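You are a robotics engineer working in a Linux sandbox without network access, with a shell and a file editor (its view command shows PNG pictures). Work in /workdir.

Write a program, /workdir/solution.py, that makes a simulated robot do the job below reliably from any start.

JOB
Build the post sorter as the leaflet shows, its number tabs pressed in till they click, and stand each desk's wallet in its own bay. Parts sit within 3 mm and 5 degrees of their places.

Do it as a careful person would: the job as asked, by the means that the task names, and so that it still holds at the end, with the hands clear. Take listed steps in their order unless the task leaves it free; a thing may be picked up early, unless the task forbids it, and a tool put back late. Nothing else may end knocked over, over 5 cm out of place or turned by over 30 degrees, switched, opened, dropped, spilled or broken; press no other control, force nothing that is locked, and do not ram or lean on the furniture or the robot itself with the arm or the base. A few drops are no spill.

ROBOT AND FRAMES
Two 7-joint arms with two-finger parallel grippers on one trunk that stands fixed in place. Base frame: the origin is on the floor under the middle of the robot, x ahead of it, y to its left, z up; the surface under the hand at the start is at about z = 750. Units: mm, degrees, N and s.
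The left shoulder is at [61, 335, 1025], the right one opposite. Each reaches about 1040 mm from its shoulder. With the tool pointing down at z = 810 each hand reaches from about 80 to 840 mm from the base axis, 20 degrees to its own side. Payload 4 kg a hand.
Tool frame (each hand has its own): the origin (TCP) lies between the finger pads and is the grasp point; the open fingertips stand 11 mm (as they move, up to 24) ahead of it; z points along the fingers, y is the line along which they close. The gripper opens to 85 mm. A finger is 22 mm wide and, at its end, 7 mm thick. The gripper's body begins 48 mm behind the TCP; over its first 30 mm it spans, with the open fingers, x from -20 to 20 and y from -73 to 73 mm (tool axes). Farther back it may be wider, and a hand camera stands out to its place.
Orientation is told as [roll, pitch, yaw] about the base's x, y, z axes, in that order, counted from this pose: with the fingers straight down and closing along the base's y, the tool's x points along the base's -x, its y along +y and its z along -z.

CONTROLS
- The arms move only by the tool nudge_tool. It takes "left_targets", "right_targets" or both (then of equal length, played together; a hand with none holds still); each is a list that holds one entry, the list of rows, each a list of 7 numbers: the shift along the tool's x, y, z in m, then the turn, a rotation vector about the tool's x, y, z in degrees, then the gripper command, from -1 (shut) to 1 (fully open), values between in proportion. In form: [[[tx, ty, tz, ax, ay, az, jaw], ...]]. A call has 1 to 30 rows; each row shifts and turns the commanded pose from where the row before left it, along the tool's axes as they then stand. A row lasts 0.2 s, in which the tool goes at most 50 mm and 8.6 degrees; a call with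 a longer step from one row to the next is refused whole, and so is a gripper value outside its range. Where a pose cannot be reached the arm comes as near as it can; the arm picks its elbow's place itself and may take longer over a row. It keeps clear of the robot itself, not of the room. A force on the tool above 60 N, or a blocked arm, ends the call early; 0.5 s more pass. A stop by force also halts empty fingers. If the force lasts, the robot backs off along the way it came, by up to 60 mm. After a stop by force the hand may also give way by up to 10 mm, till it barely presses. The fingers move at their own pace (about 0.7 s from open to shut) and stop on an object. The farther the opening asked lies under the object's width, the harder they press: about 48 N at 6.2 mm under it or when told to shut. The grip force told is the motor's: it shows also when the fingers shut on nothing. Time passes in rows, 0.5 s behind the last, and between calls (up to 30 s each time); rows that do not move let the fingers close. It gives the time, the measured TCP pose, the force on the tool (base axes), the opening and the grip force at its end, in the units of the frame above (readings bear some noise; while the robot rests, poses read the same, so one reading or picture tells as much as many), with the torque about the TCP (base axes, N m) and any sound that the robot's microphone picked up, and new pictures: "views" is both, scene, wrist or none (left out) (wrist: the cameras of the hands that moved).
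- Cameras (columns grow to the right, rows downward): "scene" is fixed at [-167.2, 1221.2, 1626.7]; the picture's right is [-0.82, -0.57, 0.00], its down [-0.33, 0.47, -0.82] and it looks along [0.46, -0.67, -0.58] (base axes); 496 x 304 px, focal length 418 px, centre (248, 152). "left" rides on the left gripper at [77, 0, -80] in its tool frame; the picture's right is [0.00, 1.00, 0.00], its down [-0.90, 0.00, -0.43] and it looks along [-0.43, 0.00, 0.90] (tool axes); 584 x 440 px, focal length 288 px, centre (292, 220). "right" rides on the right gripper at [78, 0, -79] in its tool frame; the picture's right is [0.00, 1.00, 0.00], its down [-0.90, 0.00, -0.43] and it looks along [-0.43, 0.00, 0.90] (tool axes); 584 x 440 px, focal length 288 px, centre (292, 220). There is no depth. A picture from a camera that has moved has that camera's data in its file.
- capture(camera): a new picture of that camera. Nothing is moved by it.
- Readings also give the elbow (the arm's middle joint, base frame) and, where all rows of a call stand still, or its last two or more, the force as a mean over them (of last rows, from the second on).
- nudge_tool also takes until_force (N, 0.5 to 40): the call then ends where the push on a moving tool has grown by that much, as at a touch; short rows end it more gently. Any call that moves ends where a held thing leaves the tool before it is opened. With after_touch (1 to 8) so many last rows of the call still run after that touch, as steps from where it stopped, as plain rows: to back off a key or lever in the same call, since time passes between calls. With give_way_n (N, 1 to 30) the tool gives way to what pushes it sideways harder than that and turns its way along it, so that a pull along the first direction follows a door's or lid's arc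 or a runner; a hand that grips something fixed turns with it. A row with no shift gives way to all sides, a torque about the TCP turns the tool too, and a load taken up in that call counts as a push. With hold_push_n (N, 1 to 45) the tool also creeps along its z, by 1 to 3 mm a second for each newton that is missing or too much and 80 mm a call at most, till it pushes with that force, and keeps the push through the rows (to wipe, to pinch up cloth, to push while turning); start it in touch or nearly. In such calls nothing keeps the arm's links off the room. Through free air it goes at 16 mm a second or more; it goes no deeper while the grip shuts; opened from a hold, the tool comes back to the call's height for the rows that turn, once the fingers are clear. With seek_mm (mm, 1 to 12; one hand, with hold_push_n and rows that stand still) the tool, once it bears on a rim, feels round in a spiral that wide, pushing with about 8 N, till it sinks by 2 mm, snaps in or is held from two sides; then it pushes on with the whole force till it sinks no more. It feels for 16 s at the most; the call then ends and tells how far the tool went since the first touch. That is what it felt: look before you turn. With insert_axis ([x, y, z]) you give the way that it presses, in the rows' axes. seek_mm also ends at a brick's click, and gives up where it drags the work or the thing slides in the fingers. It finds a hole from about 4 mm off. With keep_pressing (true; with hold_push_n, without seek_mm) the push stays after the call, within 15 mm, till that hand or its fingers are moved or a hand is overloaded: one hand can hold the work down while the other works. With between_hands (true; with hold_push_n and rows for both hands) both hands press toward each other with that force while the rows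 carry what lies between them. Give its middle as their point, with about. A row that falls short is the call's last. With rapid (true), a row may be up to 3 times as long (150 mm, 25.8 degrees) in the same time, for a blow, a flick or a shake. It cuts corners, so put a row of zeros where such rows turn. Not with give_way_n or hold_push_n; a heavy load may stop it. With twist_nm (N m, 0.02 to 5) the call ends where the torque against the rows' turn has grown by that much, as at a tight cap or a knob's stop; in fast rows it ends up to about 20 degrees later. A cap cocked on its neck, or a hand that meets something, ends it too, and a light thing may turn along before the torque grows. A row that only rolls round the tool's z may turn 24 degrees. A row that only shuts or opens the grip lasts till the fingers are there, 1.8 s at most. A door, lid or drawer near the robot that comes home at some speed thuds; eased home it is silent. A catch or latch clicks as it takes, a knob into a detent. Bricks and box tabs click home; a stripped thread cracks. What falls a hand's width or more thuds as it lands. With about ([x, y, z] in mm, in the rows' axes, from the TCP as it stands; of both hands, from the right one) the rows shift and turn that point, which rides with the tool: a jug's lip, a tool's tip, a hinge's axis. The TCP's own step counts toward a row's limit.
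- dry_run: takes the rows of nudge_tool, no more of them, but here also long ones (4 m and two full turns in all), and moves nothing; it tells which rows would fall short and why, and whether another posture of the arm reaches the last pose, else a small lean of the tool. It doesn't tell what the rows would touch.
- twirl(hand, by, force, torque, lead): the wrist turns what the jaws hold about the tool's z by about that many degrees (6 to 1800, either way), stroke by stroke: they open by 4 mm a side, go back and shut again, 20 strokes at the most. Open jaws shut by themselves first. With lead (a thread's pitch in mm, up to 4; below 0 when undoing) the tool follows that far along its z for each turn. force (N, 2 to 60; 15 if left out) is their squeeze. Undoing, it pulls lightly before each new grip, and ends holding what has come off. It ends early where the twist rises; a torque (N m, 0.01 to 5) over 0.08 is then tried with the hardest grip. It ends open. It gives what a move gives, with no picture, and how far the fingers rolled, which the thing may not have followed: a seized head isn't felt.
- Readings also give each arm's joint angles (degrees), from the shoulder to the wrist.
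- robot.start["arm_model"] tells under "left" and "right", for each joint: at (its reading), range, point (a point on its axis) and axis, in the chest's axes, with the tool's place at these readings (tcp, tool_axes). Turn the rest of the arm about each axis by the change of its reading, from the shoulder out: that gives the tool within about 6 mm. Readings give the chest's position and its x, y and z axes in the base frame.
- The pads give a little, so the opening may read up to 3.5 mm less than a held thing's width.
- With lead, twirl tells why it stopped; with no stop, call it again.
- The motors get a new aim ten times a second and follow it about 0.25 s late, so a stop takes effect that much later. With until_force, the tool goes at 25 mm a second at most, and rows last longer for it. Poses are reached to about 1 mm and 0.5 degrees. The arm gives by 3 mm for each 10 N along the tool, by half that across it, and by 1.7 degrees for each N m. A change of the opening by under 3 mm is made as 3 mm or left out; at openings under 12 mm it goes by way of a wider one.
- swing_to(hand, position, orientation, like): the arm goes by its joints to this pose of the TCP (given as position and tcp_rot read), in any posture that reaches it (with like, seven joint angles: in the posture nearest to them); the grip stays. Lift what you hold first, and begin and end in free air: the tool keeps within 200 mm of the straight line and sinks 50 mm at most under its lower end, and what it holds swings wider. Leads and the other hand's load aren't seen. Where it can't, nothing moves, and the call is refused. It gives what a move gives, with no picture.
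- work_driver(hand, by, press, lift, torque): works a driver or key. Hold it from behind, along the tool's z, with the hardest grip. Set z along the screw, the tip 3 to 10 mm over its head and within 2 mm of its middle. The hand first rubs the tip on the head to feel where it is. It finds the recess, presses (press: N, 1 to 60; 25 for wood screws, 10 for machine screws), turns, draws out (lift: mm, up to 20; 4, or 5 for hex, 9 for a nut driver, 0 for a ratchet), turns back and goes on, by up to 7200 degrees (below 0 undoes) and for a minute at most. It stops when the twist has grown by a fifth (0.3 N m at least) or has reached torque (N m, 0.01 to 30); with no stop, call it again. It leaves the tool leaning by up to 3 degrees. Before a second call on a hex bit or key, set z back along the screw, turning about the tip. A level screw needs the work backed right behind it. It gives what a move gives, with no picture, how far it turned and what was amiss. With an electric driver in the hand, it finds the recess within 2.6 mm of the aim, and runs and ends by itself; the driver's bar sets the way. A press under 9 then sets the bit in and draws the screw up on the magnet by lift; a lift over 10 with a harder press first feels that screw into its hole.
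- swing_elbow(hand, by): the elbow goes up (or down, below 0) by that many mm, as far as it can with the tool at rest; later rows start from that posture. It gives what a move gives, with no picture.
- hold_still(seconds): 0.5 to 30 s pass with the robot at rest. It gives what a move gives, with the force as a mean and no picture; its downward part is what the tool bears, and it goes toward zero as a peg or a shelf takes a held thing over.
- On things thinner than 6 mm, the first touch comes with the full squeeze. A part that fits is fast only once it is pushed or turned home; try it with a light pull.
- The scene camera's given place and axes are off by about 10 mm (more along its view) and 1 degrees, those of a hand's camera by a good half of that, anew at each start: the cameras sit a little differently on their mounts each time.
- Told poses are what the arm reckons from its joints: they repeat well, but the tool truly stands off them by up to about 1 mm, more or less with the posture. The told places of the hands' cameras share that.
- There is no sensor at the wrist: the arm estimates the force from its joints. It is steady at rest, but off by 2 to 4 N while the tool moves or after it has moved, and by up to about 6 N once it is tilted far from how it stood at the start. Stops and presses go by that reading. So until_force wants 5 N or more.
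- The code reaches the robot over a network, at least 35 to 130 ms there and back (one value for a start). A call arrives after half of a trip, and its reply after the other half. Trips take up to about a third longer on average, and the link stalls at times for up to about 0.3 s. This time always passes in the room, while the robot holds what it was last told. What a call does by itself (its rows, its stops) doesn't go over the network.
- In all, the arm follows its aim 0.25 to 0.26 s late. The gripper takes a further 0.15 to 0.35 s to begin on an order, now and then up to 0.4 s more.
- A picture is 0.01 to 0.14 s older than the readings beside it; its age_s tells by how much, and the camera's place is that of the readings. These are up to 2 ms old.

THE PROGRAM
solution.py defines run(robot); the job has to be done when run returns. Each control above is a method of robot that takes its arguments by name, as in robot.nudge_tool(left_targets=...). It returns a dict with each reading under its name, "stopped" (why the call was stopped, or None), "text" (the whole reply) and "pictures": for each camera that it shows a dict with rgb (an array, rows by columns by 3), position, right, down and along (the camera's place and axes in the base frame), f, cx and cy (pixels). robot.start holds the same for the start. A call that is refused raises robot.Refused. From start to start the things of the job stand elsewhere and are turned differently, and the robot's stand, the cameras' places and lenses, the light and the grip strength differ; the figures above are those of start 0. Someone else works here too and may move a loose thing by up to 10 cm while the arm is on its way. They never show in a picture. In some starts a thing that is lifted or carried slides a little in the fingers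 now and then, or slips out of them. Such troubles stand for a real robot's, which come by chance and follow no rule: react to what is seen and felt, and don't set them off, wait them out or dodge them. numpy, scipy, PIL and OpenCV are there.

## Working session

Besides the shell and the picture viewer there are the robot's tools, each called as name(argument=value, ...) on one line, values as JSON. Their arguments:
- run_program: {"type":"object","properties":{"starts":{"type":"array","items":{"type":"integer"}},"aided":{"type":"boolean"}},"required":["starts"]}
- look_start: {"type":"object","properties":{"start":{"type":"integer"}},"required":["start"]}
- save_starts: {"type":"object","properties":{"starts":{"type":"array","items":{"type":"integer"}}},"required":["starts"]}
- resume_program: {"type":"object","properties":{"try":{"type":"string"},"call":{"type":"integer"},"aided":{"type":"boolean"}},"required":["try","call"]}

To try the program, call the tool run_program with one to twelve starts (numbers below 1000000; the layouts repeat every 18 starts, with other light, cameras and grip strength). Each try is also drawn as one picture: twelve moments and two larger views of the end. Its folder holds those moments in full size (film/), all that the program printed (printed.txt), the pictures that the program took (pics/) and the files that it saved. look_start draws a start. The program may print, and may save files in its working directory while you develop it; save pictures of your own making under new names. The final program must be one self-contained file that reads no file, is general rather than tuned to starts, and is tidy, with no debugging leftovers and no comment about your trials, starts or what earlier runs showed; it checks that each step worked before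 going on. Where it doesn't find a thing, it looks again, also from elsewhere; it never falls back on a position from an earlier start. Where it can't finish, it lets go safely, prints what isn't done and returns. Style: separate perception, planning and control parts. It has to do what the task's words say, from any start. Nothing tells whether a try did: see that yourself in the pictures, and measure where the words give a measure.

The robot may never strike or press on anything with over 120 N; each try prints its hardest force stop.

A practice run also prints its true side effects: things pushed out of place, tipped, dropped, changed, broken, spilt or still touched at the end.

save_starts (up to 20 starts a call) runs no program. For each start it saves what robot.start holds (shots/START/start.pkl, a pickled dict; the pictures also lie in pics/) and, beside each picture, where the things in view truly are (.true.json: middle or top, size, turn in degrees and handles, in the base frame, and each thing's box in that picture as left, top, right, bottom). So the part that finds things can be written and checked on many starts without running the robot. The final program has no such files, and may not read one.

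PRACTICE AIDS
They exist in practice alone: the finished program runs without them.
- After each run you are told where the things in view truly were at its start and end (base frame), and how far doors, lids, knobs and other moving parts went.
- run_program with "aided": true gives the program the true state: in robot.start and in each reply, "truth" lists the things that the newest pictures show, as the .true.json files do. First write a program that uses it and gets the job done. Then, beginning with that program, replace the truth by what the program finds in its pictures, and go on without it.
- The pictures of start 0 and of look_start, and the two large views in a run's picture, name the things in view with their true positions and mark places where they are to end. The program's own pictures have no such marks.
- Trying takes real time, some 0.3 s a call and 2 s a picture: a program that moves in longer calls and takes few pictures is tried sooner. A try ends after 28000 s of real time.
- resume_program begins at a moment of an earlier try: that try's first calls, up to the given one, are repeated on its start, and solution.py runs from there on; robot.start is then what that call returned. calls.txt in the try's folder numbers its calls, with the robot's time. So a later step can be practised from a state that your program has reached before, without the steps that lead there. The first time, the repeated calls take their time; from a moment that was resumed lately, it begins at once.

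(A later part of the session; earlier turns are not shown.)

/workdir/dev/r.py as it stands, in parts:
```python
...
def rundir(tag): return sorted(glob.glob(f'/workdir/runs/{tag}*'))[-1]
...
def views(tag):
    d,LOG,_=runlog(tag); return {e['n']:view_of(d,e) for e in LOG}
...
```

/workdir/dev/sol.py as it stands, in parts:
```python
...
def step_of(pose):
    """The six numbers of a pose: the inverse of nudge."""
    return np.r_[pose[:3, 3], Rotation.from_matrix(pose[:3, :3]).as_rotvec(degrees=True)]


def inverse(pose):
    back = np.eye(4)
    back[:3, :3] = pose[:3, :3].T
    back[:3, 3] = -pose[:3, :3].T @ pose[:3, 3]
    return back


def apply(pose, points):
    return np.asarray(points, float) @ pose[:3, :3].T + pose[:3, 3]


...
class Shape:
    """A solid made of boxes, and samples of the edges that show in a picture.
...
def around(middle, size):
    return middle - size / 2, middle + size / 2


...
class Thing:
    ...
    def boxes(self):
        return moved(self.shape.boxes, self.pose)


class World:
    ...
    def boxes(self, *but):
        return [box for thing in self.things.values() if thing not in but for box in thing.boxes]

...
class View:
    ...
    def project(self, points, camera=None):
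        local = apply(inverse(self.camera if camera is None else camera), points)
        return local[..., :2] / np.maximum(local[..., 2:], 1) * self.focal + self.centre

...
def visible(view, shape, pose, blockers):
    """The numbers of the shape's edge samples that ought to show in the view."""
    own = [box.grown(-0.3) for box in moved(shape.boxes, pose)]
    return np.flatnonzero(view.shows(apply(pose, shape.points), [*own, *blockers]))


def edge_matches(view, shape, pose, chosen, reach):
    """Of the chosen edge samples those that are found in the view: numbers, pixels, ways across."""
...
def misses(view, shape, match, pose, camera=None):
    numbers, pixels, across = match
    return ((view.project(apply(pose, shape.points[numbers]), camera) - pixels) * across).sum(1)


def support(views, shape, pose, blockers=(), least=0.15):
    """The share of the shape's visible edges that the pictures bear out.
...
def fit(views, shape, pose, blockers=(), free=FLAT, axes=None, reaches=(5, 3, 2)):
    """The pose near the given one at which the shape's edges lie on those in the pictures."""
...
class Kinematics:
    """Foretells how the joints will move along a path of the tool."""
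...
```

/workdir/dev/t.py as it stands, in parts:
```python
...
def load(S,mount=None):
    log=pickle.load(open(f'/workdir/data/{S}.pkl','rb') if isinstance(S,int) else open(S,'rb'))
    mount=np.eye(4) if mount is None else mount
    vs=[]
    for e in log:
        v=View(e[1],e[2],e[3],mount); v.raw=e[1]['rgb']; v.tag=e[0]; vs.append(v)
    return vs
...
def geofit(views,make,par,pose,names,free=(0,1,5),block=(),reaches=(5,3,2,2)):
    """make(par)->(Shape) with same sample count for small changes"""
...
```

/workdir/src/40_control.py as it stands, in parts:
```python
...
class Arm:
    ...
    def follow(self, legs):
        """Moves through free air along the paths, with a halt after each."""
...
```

run_program(starts=[0])

```text
start 0: the program ran to its end; ended at 219 s after 143 calls; force stops 0; side effects: sorter wall4 is still touched; picture: runs/014_start0/film.png
truly, at the start (base frame, mm): sorter base middle [463.0, 272.0, 766.0], turned -96.0 degrees; bay divider middle [543.0, 659.0, 809.0], turned -109.0 degrees; end wall middle [532.0, 628.0, 809.0], turned -109.0 degrees; bay divider middle [521.0, 597.0, 809.0], turned -109.0 degrees; bay divider middle [510.0, 566.0, 809.0], turned -109.0 degrees; end wall middle [500.0, 534.0, 809.0], turned -109.0 degrees; bay divider middle [489.0, 503.0, 809.0], turned -109.0 degrees; bay divider middle [478.0, 472.0, 809.0], turned -109.0 degrees; comb rail middle [305.0, 543.0, 763.0], turned -91.0 degrees; red post wallet middle [518.0, -39.0, 811.0], turned -93.0 degrees; orange post wallet middle [514.0, -115.0, 811.0], turned -93.0 degrees; yellow post wallet middle [525.0, 75.0, 811.0], turned -93.0 degrees; green post wallet middle [516.0, -77.0, 811.0], turned -93.0 degrees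; blue post wallet middle [522.0, 37.0, 811.0], turned -93.0 degrees; purple post wallet middle [520.0, -1.0, 811.0], turned -93.0 degrees; red number tab middle [435.0, -204.0, 757.0], turned -156.0 degrees
truly, at the end (base frame, mm): sorter base middle [463.0, 272.0, 766.0], turned -96.0 degrees; bay divider middle [492.0, 353.0, 811.0], turned -96.0 degrees; end wall middle [497.0, 395.0, 811.0], turned -96.0 degrees; bay divider middle [521.0, 597.0, 809.0], turned -109.0 degrees; bay divider middle [487.0, 311.0, 814.0], turned -96.0 degrees; end wall middle [471.0, 144.0, 811.0], turned -96.0 degrees; bay divider middle [489.0, 503.0, 809.0], turned -109.0 degrees; bay divider middle [478.0, 472.0, 809.0], turned -109.0 degrees; comb rail middle [305.0, 543.0, 763.0], turned -91.0 degrees; red post wallet middle [518.0, -39.0, 811.0], turned -93.0 degrees; orange post wallet middle [514.0, -115.0, 811.0], turned -93.0 degrees; yellow post wallet middle [525.0, 75.0, 811.0], turned -93.0 degrees; green post wallet middle [516.0, -77.0, 811.0], turned -93.0 degrees; blue post wallet middle [522.0, 37.0, 811.0], turned -93.0 degrees; purple post wallet middle [520.0, -1.0, 811.0], turned -93.0 degrees; red number tab middle [435.0, -204.0, 757.0], turned -156.0 degrees
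  0.4  0.   0.   0.  -0.1] 0.97
  seat (0, 0) False [-0.3 -0.3  2.1  0.2  0.   0.1] [-3.4 -0.2 15. ] None [ 22.2  32.   -3.  101.9   2.4  46.  -20.4]
  seat (1.5, 0) True [ 1.2 -0.5  1.9  0.4  0.5  0.1] [-1.1  1.4 -2. ] None [ 22.9  32.   -2.7 101.8   2.8  46.  -21.2]
    [look 93]
  refit end wall 2 [ 0.3 -0.1  0.   0.   0.   0. ] 0.94
    [look 97]
  refit divider 1 [-0.1  0.1  0.   0.   0.  -0.1] 1.0
  took divider 1 4.0 [-0.1 -0.  -0.4  0.   0.2  0. ] [-35.4  46.7  -1.8  71.9   1.4  61.1  52.4]
    [look 105]
  refit divider 1 [ 0.2  0.6  4.2 -3.3 -0.  -0. ] 0.93
  refit divider 1 [ 0.2  0.3  0.  -0.  -0.   0. ] 0.97
  refit base [0.1 0.1 0.  0.  0.  0. ] 0.93
  seat (0, 0) True [-0.  -0.2  2.   0.1 -0.1  0. ] [-0.6 -3.7  1.1] None [ -5.6  30.1  -3.2 105.4   2.2  44.3   7.3]
  seat (1.5, 0) False [ 1.2 -0.5  1.8  0.2  0.5  0. ] [-5.7  1.5 13.3] None [ -4.8  30.1  -2.9 105.6   2.7  44.    6.4]
    [look 114]
  refit divider 1 [ 0.3 -0.6  0.   0.   0.  -0.1] 0.94
    [look 120]
  refit divider 2 [0.  0.4 0.  0.  0.  0. ] 1.0
  took divider 2 4.0 [ 0.9  0.  -0.1 -0.   0.  -0. ] [-29.7  38.3  -3.2  89.6   2.3  52.3  44.8]
    [look 128]
  refit divider 2 [ 0.3  0.6  0.1 -3.7 -0.  -0.1] 0.9
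  refit divider 2 [ 0.3 -0.5  0.  -0.   0.  -0.1] 0.81
  refit base [ 0.3 -0.4  0.   0.   0.   0. ] 0.87
  seat (0, 0) True [-0.2 -1.   6.7 -0.1  0.1  0.1] [-2.3 -1.4  2.1] None [ -1.1  29.6  -5.  105.4   3.6  45.2   0. ]
  seat (1.5, 0) True [ 0.3 -0.6  7.  -0.3  0.2 -0. ] [-1.1  0.2  0.5] None [ -0.9  29.7  -4.9 105.1   3.7  45.6  -0.2]
  seat (-1.5, 0) True [-0.5 -0.6  7.1 -0.3 -0.  -0.1] [-2.  -1.8  2.4] None [ -1.3  29.7  -5.1 105.1   3.5  45.6   0.3]
  seat (0, 2) True [-0.6 -0.9  6.7 -0.2 -0.1 -0. ] [-1.7 -3.  -0.5] None [ -1.4  29.7  -5.1 105.3   3.4  45.3   0.4]
  seat (0, -2) True [-0.2 -1.9  6.4 -0.  -0.  -0. ] [-1.8 -1.7  1.9] None [ -1.2  29.5  -5.  105.6   3.4  45.    0.3]
Traceback (most recent call last):
  File "solution.py", line 1344, in run
    try: main(Counting(robot))
         ~~~~^^^^^^^^^^^^^^^^^
  File "solution.py", line 1352, in main
    job.fit_plate(name, slot)
    ~~~~~~~~~~~~~^^^^^^^^^^^^
  File "solution.py", line 1268, in fit_plate
    self.seat(goal, [(0, 0), (1.5, 0), (-1.5, 0), (0, 2), (0, -2)], 18)
    ~~~~~~~~~^^^^^^^^^^^^^^^^^^^^^^^^^^^^^^^^^^^^^^^^^^^^^^^^^^^^^^^^^^
  File "solution.py", line 1262, in seat
    raise Trouble("does not go in")
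<run_path>.Trouble: does not go in

real 299 calls 143 {'nudge_tool': 266, 'capture': 13}
```

```bash
cd /workdir/dev && sed -n 18,62p ../runs/014_start0/printed.txt | cut -c1-170; cat > t17.py <<'E'
from r import *
d=rundir(sys.argv[1]); A=pickle.load(open(d+'/aims.pkl','rb')); S=int(d.split('start')[1])
st=pickle.load(open(f'/workdir/shots/{S}/start.pkl','rb')); K=Kinematics(st,'left'); j=np.array(st['left_joint angles']); free=j.copy()
for n,side,aim,pose,joints,path in A:
    if side!='left': continue
    pj,room=K.follow(j,path); free,_=K.follow(free,path)
    if len(path)>3 and n<int(sys.argv[2]): print(n,len(path),step_of(inverse(aim)@pose).round(1),joints.round(),(pj-joints).round(),(free-joints)[[0,2]].round())
    j=joints
E
python3 t17.py 014 100
```

```text
 [0.02 0.95 0.26 1.01 1.33 0.28]
 [0.25 0.81 0.49 1.1  1.32 0.03]
 [0.91 0.01 0.94 0.83 0.71 0.77]
 [1.32 0.72 1.19 0.5  0.01 1.31]
 [0.98 0.83 0.78 0.02 0.51 1.07]]
    [look 44]
stand [329.7 -26.7 750.    0.    0.   85.9] [329.4 -27.4 750.    0.    0.   85.9] 1.0
    [look 47]
desk [ 213.3 -252.6  750.     0.     0.    -4. ] [ 213.1 -253.5  750.     0.     0.    -4.1] 1.0
    [look 51]
rail [304.5 543.1 776.   -0.   -0.  -90.9] [304.2 541.2 776.   -0.   -0.  -91. ] 0.9
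== checkpoint survey call 51 t=None
    [look 56]
  refit end wall 1 [ 0.1  0.5  0.   0.   0.  -0. ] 1.0
  took end wall 1 6.0 [-0.4  0.  -0.2 -0.   0.  -0. ] [-28.6  43.7   7.1  78.3  -5.9  58.5  55.7]
    [look 64]
  refit end wall 1 [ 0.5  0.1  0.7 -1.7 -0.  -0.1] 0.86
  refit end wall 1 [ 0.5 -0.4 -0.   0.  -0.  -0.1] 0.95
  refit base [ 0.  -0.1  0.   0.   0.   0. ] 0.98
  seat (0, 0) False [-0.1 -0.1  1.7 -0.  -0.  -0.1] [-3.7 -1.1 11.7] None [ -4.8  31.    5.5 103.7  -3.9  45.5  18.3]
    [look 70]
  refit end wall 1 [-0.3 -0.2  0.   0.   0.   0. ] 0.93
    [look 76]
  refit end wall 2 [ 0.   0.2  0.   0.   0.  -0. ] 1.0
  took end wall 2 6.0 [-0.2  0.   0.2  0.   0.   0. ] [-22.7  35.6   3.8  95.   -3.   49.6  46.5]
    [look 84]
  refit end wall 2 [ 0.3  0.4  1.4 -2.3  0.  -0.1] 0.9
  refit end wall 2 [ 0.3 -0.   0.  -0.  -0.  -0.1] 1.0
  refit base [-0.4  0.4  0.   0.   0.  -0.1] 0.97
  seat (0, 0) False [-0.3 -0.3  2.1  0.2  0.   0.1] [-3.4 -0.2 15. ] None [ 22.2  32.   -3.  101.9   2.4  46.  -20.4]
  seat (1.5, 0) True [ 1.2 -0.5  1.9  0.4  0.5  0.1] [-1.1  1.4 -2. ] None [ 22.9  32.   -2.7 101.8   2.8  46.  -21.2]
    [look 93]
  refit end wall 2 [ 0.3 -0.1  0.   0.   0.   0. ] 0.94
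    [look 97]
  refit divider 1 [-0.1  0.1  0.   0.   0.  -0.1] 1.0
  took divider 1 4.0 [-0.1 -0.  -0.4  0.   0.2  0. ] [-35.4  46.7  -1.8  71.9   1.4  61.1  52.4]
    [look 105]
  refit divider 1 [ 0.2  0.6  4.2 -3.3 -0.  -0. ] 0.93
  refit divider 1 [ 0.2  0.3  0.  -0.  -0.   0. ] 0.97
  refit base [0.1 0.1 0.  0.  0.  0. ] 0.93
  seat (0, 0) True [-0.  -0.2  2.   0.1 -0.1  0. ] [-0.6 -3.7  1.1] None [ -5.6  30.1  -3.2 105.4   2.2  44.3   7.3]
  seat (1.5, 0) False [ 1.2 -0.5  1.8  0.2  0.5  0. ] [-5.7  1.5 13.3] None [ -4.8  30.1  -2.9 105.6   2.7  44.    6.4]
    [look 114]
  refit divider 1 [ 0.3 -0.6  0.   0.   0.  -0.1] 0.94
    [look 120]
5 27 [-0.7 -0.5  0.6 -0.1 -0.1  0.1] [-33.   7.  30.  82. -17.  85.  63.] [ 0. -0.  0.  0. -0. -0. -0.] [0. 0.]
8 7 [ 0.4 -0.8 -0.9 -0.  -0.1  0.1] [-26.  24.  25.  59. -21.  89.  48.] [ 1. -0.  1.  1. -0. -0.  0.] [1. 1.]
11 11 [-0.5  0.2  0.2  0.1 -0.2  0.1] [11.  6. 11. 83. -1. 77. -0.] [ 1. -0.  2.  0. -0. -0.  0.] [2. 3.]
14 10 [ 0.7  0.9  0.5  0.1 -0.2  0.1] [ 40.  32.   5.  46.   6.  91. -35.] [-1. -0. -3.  1.  2. -0. -1.] [-0. -0.]
17 9 [ 0.9  0.   0.6  0.1 -0.1  0.1] [ 66.  25.   2.  57.  12.  92. -63.] [ 0. -0.  0.  0. -0. -0. -0.] [0. 0.]
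20 11 [-0.1 -1.   0.2 -0.1 -0.2  0.1] [ 49. -14.  16. 100.  12.  81. -34.] [-0.  0. -1.  0.  0. -0. -0.] [-0. -1.]
23 14 [ 0.  -0.3  0.2 -0.1  0.1 -0.2] [ 28.  20.  38. 104. -27.  64. 112.] [ 8.  2. 11.  0. -4.  2.  5.] [ 7. 11.]
26 14 [-0.4 -0.6  0.  -0.2 -0.1 -0.2] [ 60.  22.  63. 124. -33.  38.  24.] [ 0. -0. -0.  0.  0. -0. -0.] [ 7. 12.]
29 14 [ 0.2 -0.2 -0.7  0.   0.2 -0.2] [ 69.  48.  92. 101. -38.  78. -61.] [-0.  0.  0.  0. -0. -0.  0.] [-1.  8.]
32 10 [-0.2 -0.   0.7 -0.2  0.1 -0.1] [  53.   63.   93.   84.  -53.  101. -116.] [-0. -0. -0. -0.  0. -0. -0.] [-0.  6.]
35 10 [-0.5  0.8 -0.5 -0.1 -0.   0.1] [ 10.  56.  83.  56. -45. 106. -99.] [ 0.  2.  4.  0. -3.  1.  2.] [ 1. 10.]
39 36 [ 0.3 -0.4  0.1 -0.2 -0.1 -0.2] [ 35.  39.  22.  57. -25.  89. 104.] [ 0. -0.  1.  0. -1.  0.  1.] [ 7. 15.]
42 7 [ 0.2  0.4  0.2  0.  -0.1 -0.2] [ 53.  16.  21.  93. -19.  72.  93.] [ 0.  0.  0. -0. -0.  0.  1.] [14. 19.]
45 9 [ 0.6 -0.2  0.6 -0.1 -0.2 -0.3] [ 75.  31.  17.  70. -19.  74.  63.] [-1. -0. -1.  0.  1. -1. -0.] [10. 18.]
49 48 [ 0.1  0.5  0.4  0.1  0.4 -0.1] [  -1.   35.   81.   85.  -30.  100. -160.] [ 1.  0.  1.  0. -0. -0.  0.] [97. 46.]
54 36 [ 0.3 -0.9  0.  -0.2  0.  -0.1] [-28.  40.   8.  74.  -6.  66.  56.] [ 0. -0. -0.  1.  0. -0. -0.] [142.  78.]
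58 16 [-0.2 -0.3 -0.3 -0.3  0.  -0.2] [-29.  44.   7.  78.  -6.  59.  56.] [ 0. -0.  0.  0. -0. -0.  0.] [141.  82.]
60 6 [-0.7  0.3 -0.6 -0.2  0.  -0.2] [-29.  36.   7.  65.  -5.  79.  54.] [ 0. -0.  1.  0. -0. -0.  0.] [144.  76.]
61 8 [ 0.8  0.3 -0.3  0.2  0.2 -0. ] [-4. 21.  7. 92. -2. 68. 17.] [ 0.  0.  1. -0. -0.  0.  0.] [129.  75.]
66 11 [-0.1 -0.1 -6.7 -0.  -0.   0.1] [ -5.  31.   6. 104.  -4.  46.  18.] [ 0.  1.  0.  0. -0. -1. -0.] [131.  87.]
73 6 [-0.4 -0.8  0.  -0.2  0.1 -0.2] [-22.  30.   4.  89.  -3.  61.  46.] [ 0. -0.  0.  0. -0. -0.  0.] [136.  79.]
78 16 [-0.3  0.2  0.1 -0.2  0.  -0.3] [-23.  36.   4.  95.  -3.  50.  47.] [ 0. -0.  0.  0.  0.  0.  0.] [136.  84.]
80 6 [-0.   0.4 -1.  -0.2  0.  -0.3] [-22.  26.   4.  83.  -2.  71.  46.] [ 0. -0.  0.  0. -0. -0.  0.] [136.  76.]
81 12 [ 0.1  0.5  0.9 -0.   0.2  0. ] [ 22.  22.  -4.  90.   2.  68. -20.] [ 0.  0.  0. -0. -0.  0.  0.] [136.  96.]
86 11 [-0.3 -0.3 -7.1  0.   0.2 -0.1] [ 22.  32.  -3. 102.   2.  46. -20.] [-0.  1. -0.  0. -0. -1.  0.] [138. 106.]
95 16 [-0.5  0.6 -0.1  0.   0.2 -0.2] [-36.  43.  -2.  68.   1.  69.  52.] [ 0.  0.  0. -0. -0.  0.  0.] [150.  94.]
99 16 [-0.1  0.4 -0.2  0.1  0.2 -0.3] [-35.  47.  -2.  72.   1.  61.  52.] [ 0.  0.  0. -0.  0.  1.  0.] [149.  96.]
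```

```bash
cd /workdir/dev && python3 r.py 014 4 2.6 'divider,wall' 64:230,0,360,440 84:230,0,360,440 105:230,0,360,440 128:230,0,360,440
```

```text
(no output)
```

View /workdir/v/a.png

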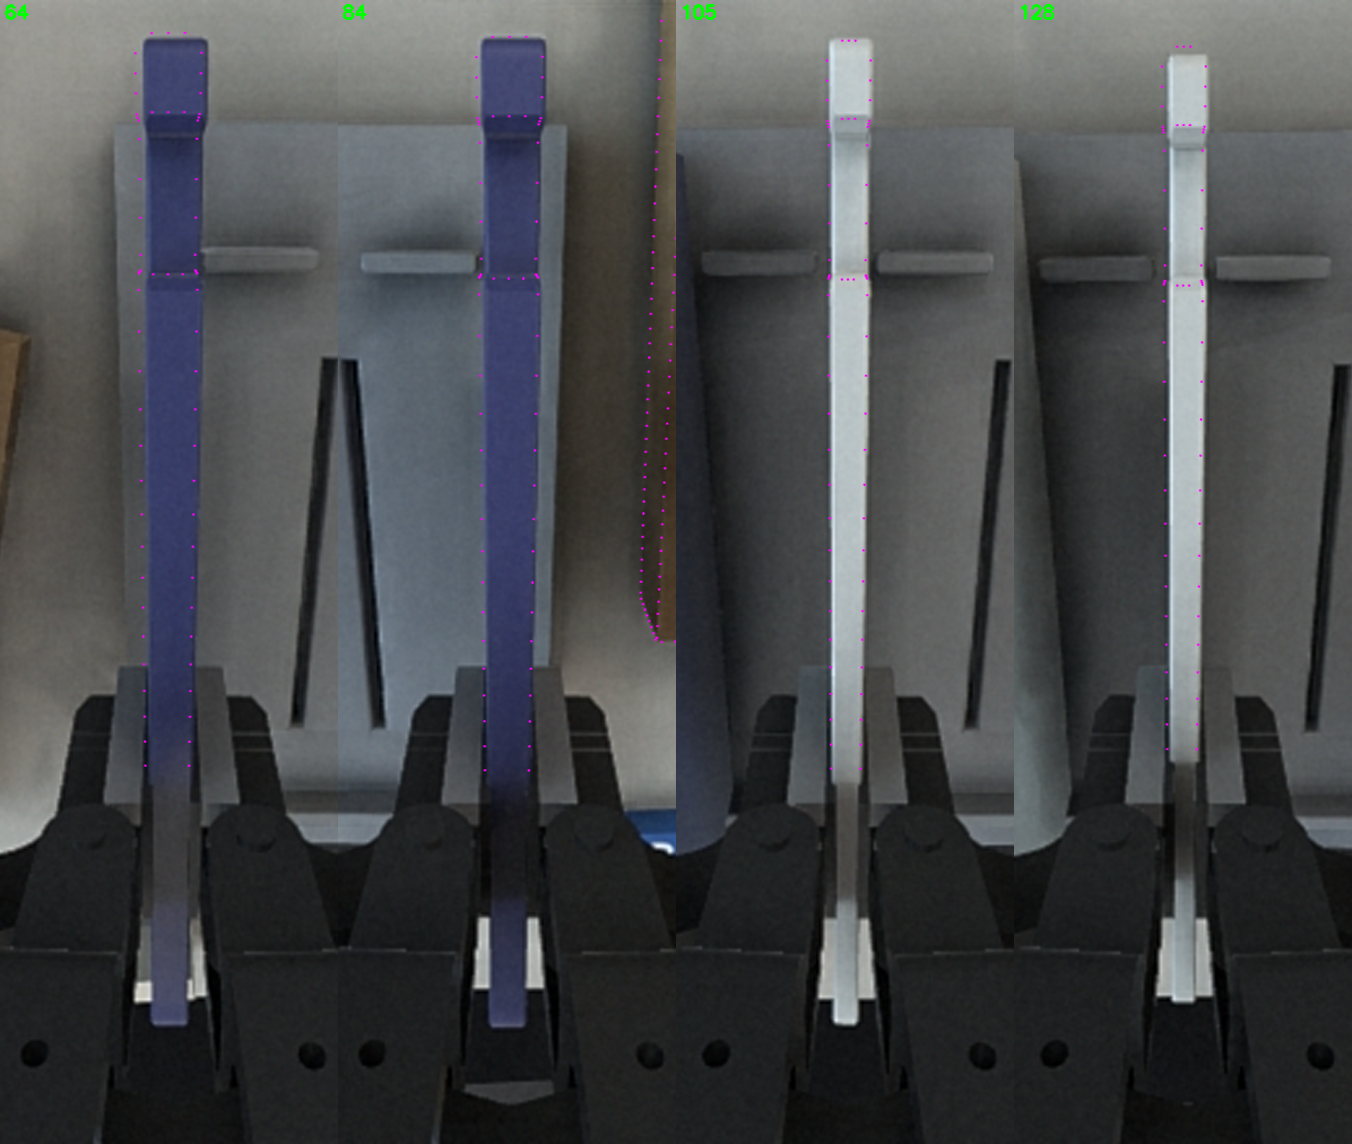

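```bash
cd /workdir/dev && cat > t18.py <<'E'
from r import *
V=views('014')
def mk(p):
    x=around(0,p['t']); prof=[(p['c'],0),(p['n0'],0),(p['n1'],0),(p['e'],0)]
    o=[([(s,p['c']+3,0),(s,p['n0'],0)],0) for s in x]+[([(s,p['n1'],0),(s,p['e'],0)],0) for s in x]+[([(x[0]*.7,y,z),(x[1]*.7,y,z)],0) for y,z in prof]
    return Shape([],o,2)
for n in (64,84,105,128):
    v=V[n]; sh,pose=v.things[v.load]; v.fingers=[]
    for free in ((0,1,2,5),(0,1,2,3,5)):
        p=fit([v],sh,pose,(),free,pose,(12,6,3,2)); print(n,step_of(inverse(pose)@p).round(2),support([v],sh,p))
    par,p=geofit([v],mk,dict(t=2*sh.boxes[0].half[0],c=-41,n0=76.3,n1=90.4,e=96.5),pose,['t','c','n0','n1','e'],free=(0,1,5),reaches=(8,4,2,2))
    print({k:round(x,2) for k,x in par.items()},step_of(inverse(pose)@p).round(2))
E
python3 t18.py
```

```text
64 [ 0.55  0.01 -2.31  0.    0.   -0.15] 0.8539283633712859
64 [ 0.52 -0.04 -2.56  0.43  0.   -0.15] 0.8221139101291306
{'t': np.float64(5.88), 'c': np.float64(-41.2), 'n0': np.float64(76.58), 'n1': np.float64(90.37), 'e': np.float64(96.28)} [ 0.51 -0.17  0.    0.    0.   -0.16]
84 [ 0.35  0.34 -2.38  0.   -0.   -0.04] 0.9026189089141907
84 [ 0.29  0.31 -1.91 -0.18  0.   -0.08] 0.9138696371146903
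{'t': np.float64(5.88), 'c': np.float64(-40.98), 'n0': np.float64(76.64), 'n1': np.float64(90.39), 'e': np.float64(96.28)} [ 0.33  0.12  0.    0.   -0.   -0.07]
105 [ 0.15  0.46 -1.64 -0.   -0.   -0.03] 0.9452853092821044
105 [ 0.21  0.38 -2.28  0.75  0.    0.02] 0.9288709020667361
{'t': np.float64(4.01), 'c': np.float64(-40.73), 'n0': np.float64(76.42), 'n1': np.float64(90.43), 'e': np.float64(96.33)} [ 0.17  0.3  -0.   -0.   -0.   -0.01]
128 [ 0.35  0.34 -5.47 -0.    0.   -0.08] 0.940141354935465
128 [  0.58   1.43 -18.99   9.67   0.01   0.09] 0.8750227121621335
{'t': np.float64(3.79), 'c': np.float64(-47.54), 'n0': np.float64(78.71), 'n1': np.float64(91.86), 'e': np.float64(97.52)} [ 0.37 -1.64  0.    0.    0.   -0.04]
```

```bash
cd /workdir/dev && cat > t18.py <<'E'
from r import *
V=views('014')
for n in (64,105):
    v=V[n]; sh,pose=v.things[v.load]; v.fingers=[]
    ch=visible(v,sh,pose,()); m=edge_matches(v,sh,pose,ch,8); e=misses(v,sh,m,pose)
    for k in ch:
        if abs(sh.tangents[k,1])<.9: print(sh.points[k],sh.tangents[k],v.project(apply(pose,sh.points[k])),e[m[0]==k])
E
python3 t18.py | head -40; grep -n "profile\[k\]" ../src/10_shapes.py
```

```text
[ -3.   -51.54  -8.66] [0.   0.77 0.63] [287.42 389.98] [0.07]
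[ -3.   -48.42  -6.09] [0.   0.77 0.63] [287.25 390.89] [0.23]
[ -3.   -45.29  -3.52] [0.   0.77 0.63] [287.07 391.85] [0.49]
[ -3.   -42.16  -0.95] [0.   0.77 0.63] [286.88 392.87] [0.71]
[-3.  76.3 -1.5] [ 0.  0. -1.] [282.95 104.62] [-3.69]
[-3.  76.3 -4. ] [ 0.  0. -1.] [283.27 104.04] [-3.53]
[-3.  76.3 -6.5] [ 0.  0. -1.] [283.57 103.49] [-3.42]
[-3.  90.4 -6.5] [0. 0. 1.] [282.82  45.89] [-2.19]
[-3.  90.4 -4. ] [0. 0. 1.] [282.48  44.71] [-2.46]
[-3.  90.4 -1.5] [0. 0. 1.] [282.1   43.46] [-2.74]
[  3.   -51.54  -8.66] [0.   0.77 0.63] [299.93 390.06] [1.68]
[  3.   -48.42  -6.09] [0.   0.77 0.63] [300.1  390.97] [1.47]
[  3.   -45.29  -3.52] [0.   0.77 0.63] [300.27 391.94] [1.23]
[  3.   -42.16  -0.95] [0.   0.77 0.63] [300.46 392.96] [1.06]
[ 3.  76.3 -1.5] [ 0.  0. -1.] [305.29 104.57] [-3.79]
[ 3.  76.3 -4. ] [ 0.  0. -1.] [304.98 104.  ] [-3.88]
[ 3.  76.3 -6.5] [ 0.  0. -1.] [304.68 103.45] [-4.01]
[ 3.  90.4 -6.5] [0. 0. 1.] [305.6   45.81] [-3.52]
[ 3.  90.4 -4. ] [0. 0. 1.] [305.95  44.63] [-3.37]
[ 3.  90.4 -1.5] [0. 0. 1.] [306.33  43.37] [-3.15]
[-1.5 76.3  0. ] [1. 0. 0.] [288.43 104.97] [-1.54]
[ 0.  76.3  0. ] [1. 0. 0.] [294.12 104.96] [0.44]
[ 1.5 76.3  0. ] [1. 0. 0.] [299.8  104.95] [0.47]
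[-1.5 90.4  0. ] [1. 0. 0.] [288.04  42.64] [-1.03]
[ 0.  90.4  0. ] [1. 0. 0.] [294.21  42.62] [-1.]
[ 1.5 90.4  0. ] [1. 0. 0.] [300.39  42.6 ] [-1.02]
[-1.5 96.5  0. ] [1. 0. 0.] [287.85  12.24] [-2.09]
[ 0.  96.5  0. ] [1. 0. 0.] [294.26  12.21] [-2.04]
[ 1.5 96.5  0. ] [1. 0. 0.] [300.67  12.18] [-2.08]
[ -2.   -60.93 -16.37] [0.   0.77 0.63] [290.47 388.67] [-0.58]
[ -2.  -57.8 -13.8] [0.   0.77 0.63] [290.38 389.45] [-0.33]
[ -2.   -54.67 -11.23] [0.   0.77 0.63] [290.3  390.27] [-0.23]
[ -2.   -51.54  -8.66] [0.   0.77 0.63] [290.2  391.13] [-0.18]
[ -2.   -48.42  -6.09] [0.   0.77 0.63] [290.11 392.04] [-0.07]
[ -2.   -45.29  -3.52] [0.   0.77 0.63] [290. 393.] [0.21]
[ -2.   -42.16  -0.95] [0.   0.77 0.63] [289.89 394.02] [0.34]
[-2.  76.3 -1.5] [ 0.  0. -1.] [288.2  106.63] [-0.9]
[-2.  76.3 -4. ] [ 0.  0. -1.] [288.38 106.03] [-0.77]
[-2.  76.3 -6.5] [ 0.  0. -1.] [288.55 105.46] [-0.64]
[-2.  90.4 -6.5] [0. 0. 1.] [288.23  48.36] [-0.31]
78:    outlines += [([(x[0], y, z), (x[1], y, z)], 0) for y, z in (profile[k] for k in (0, 2, 5, 6))]
```

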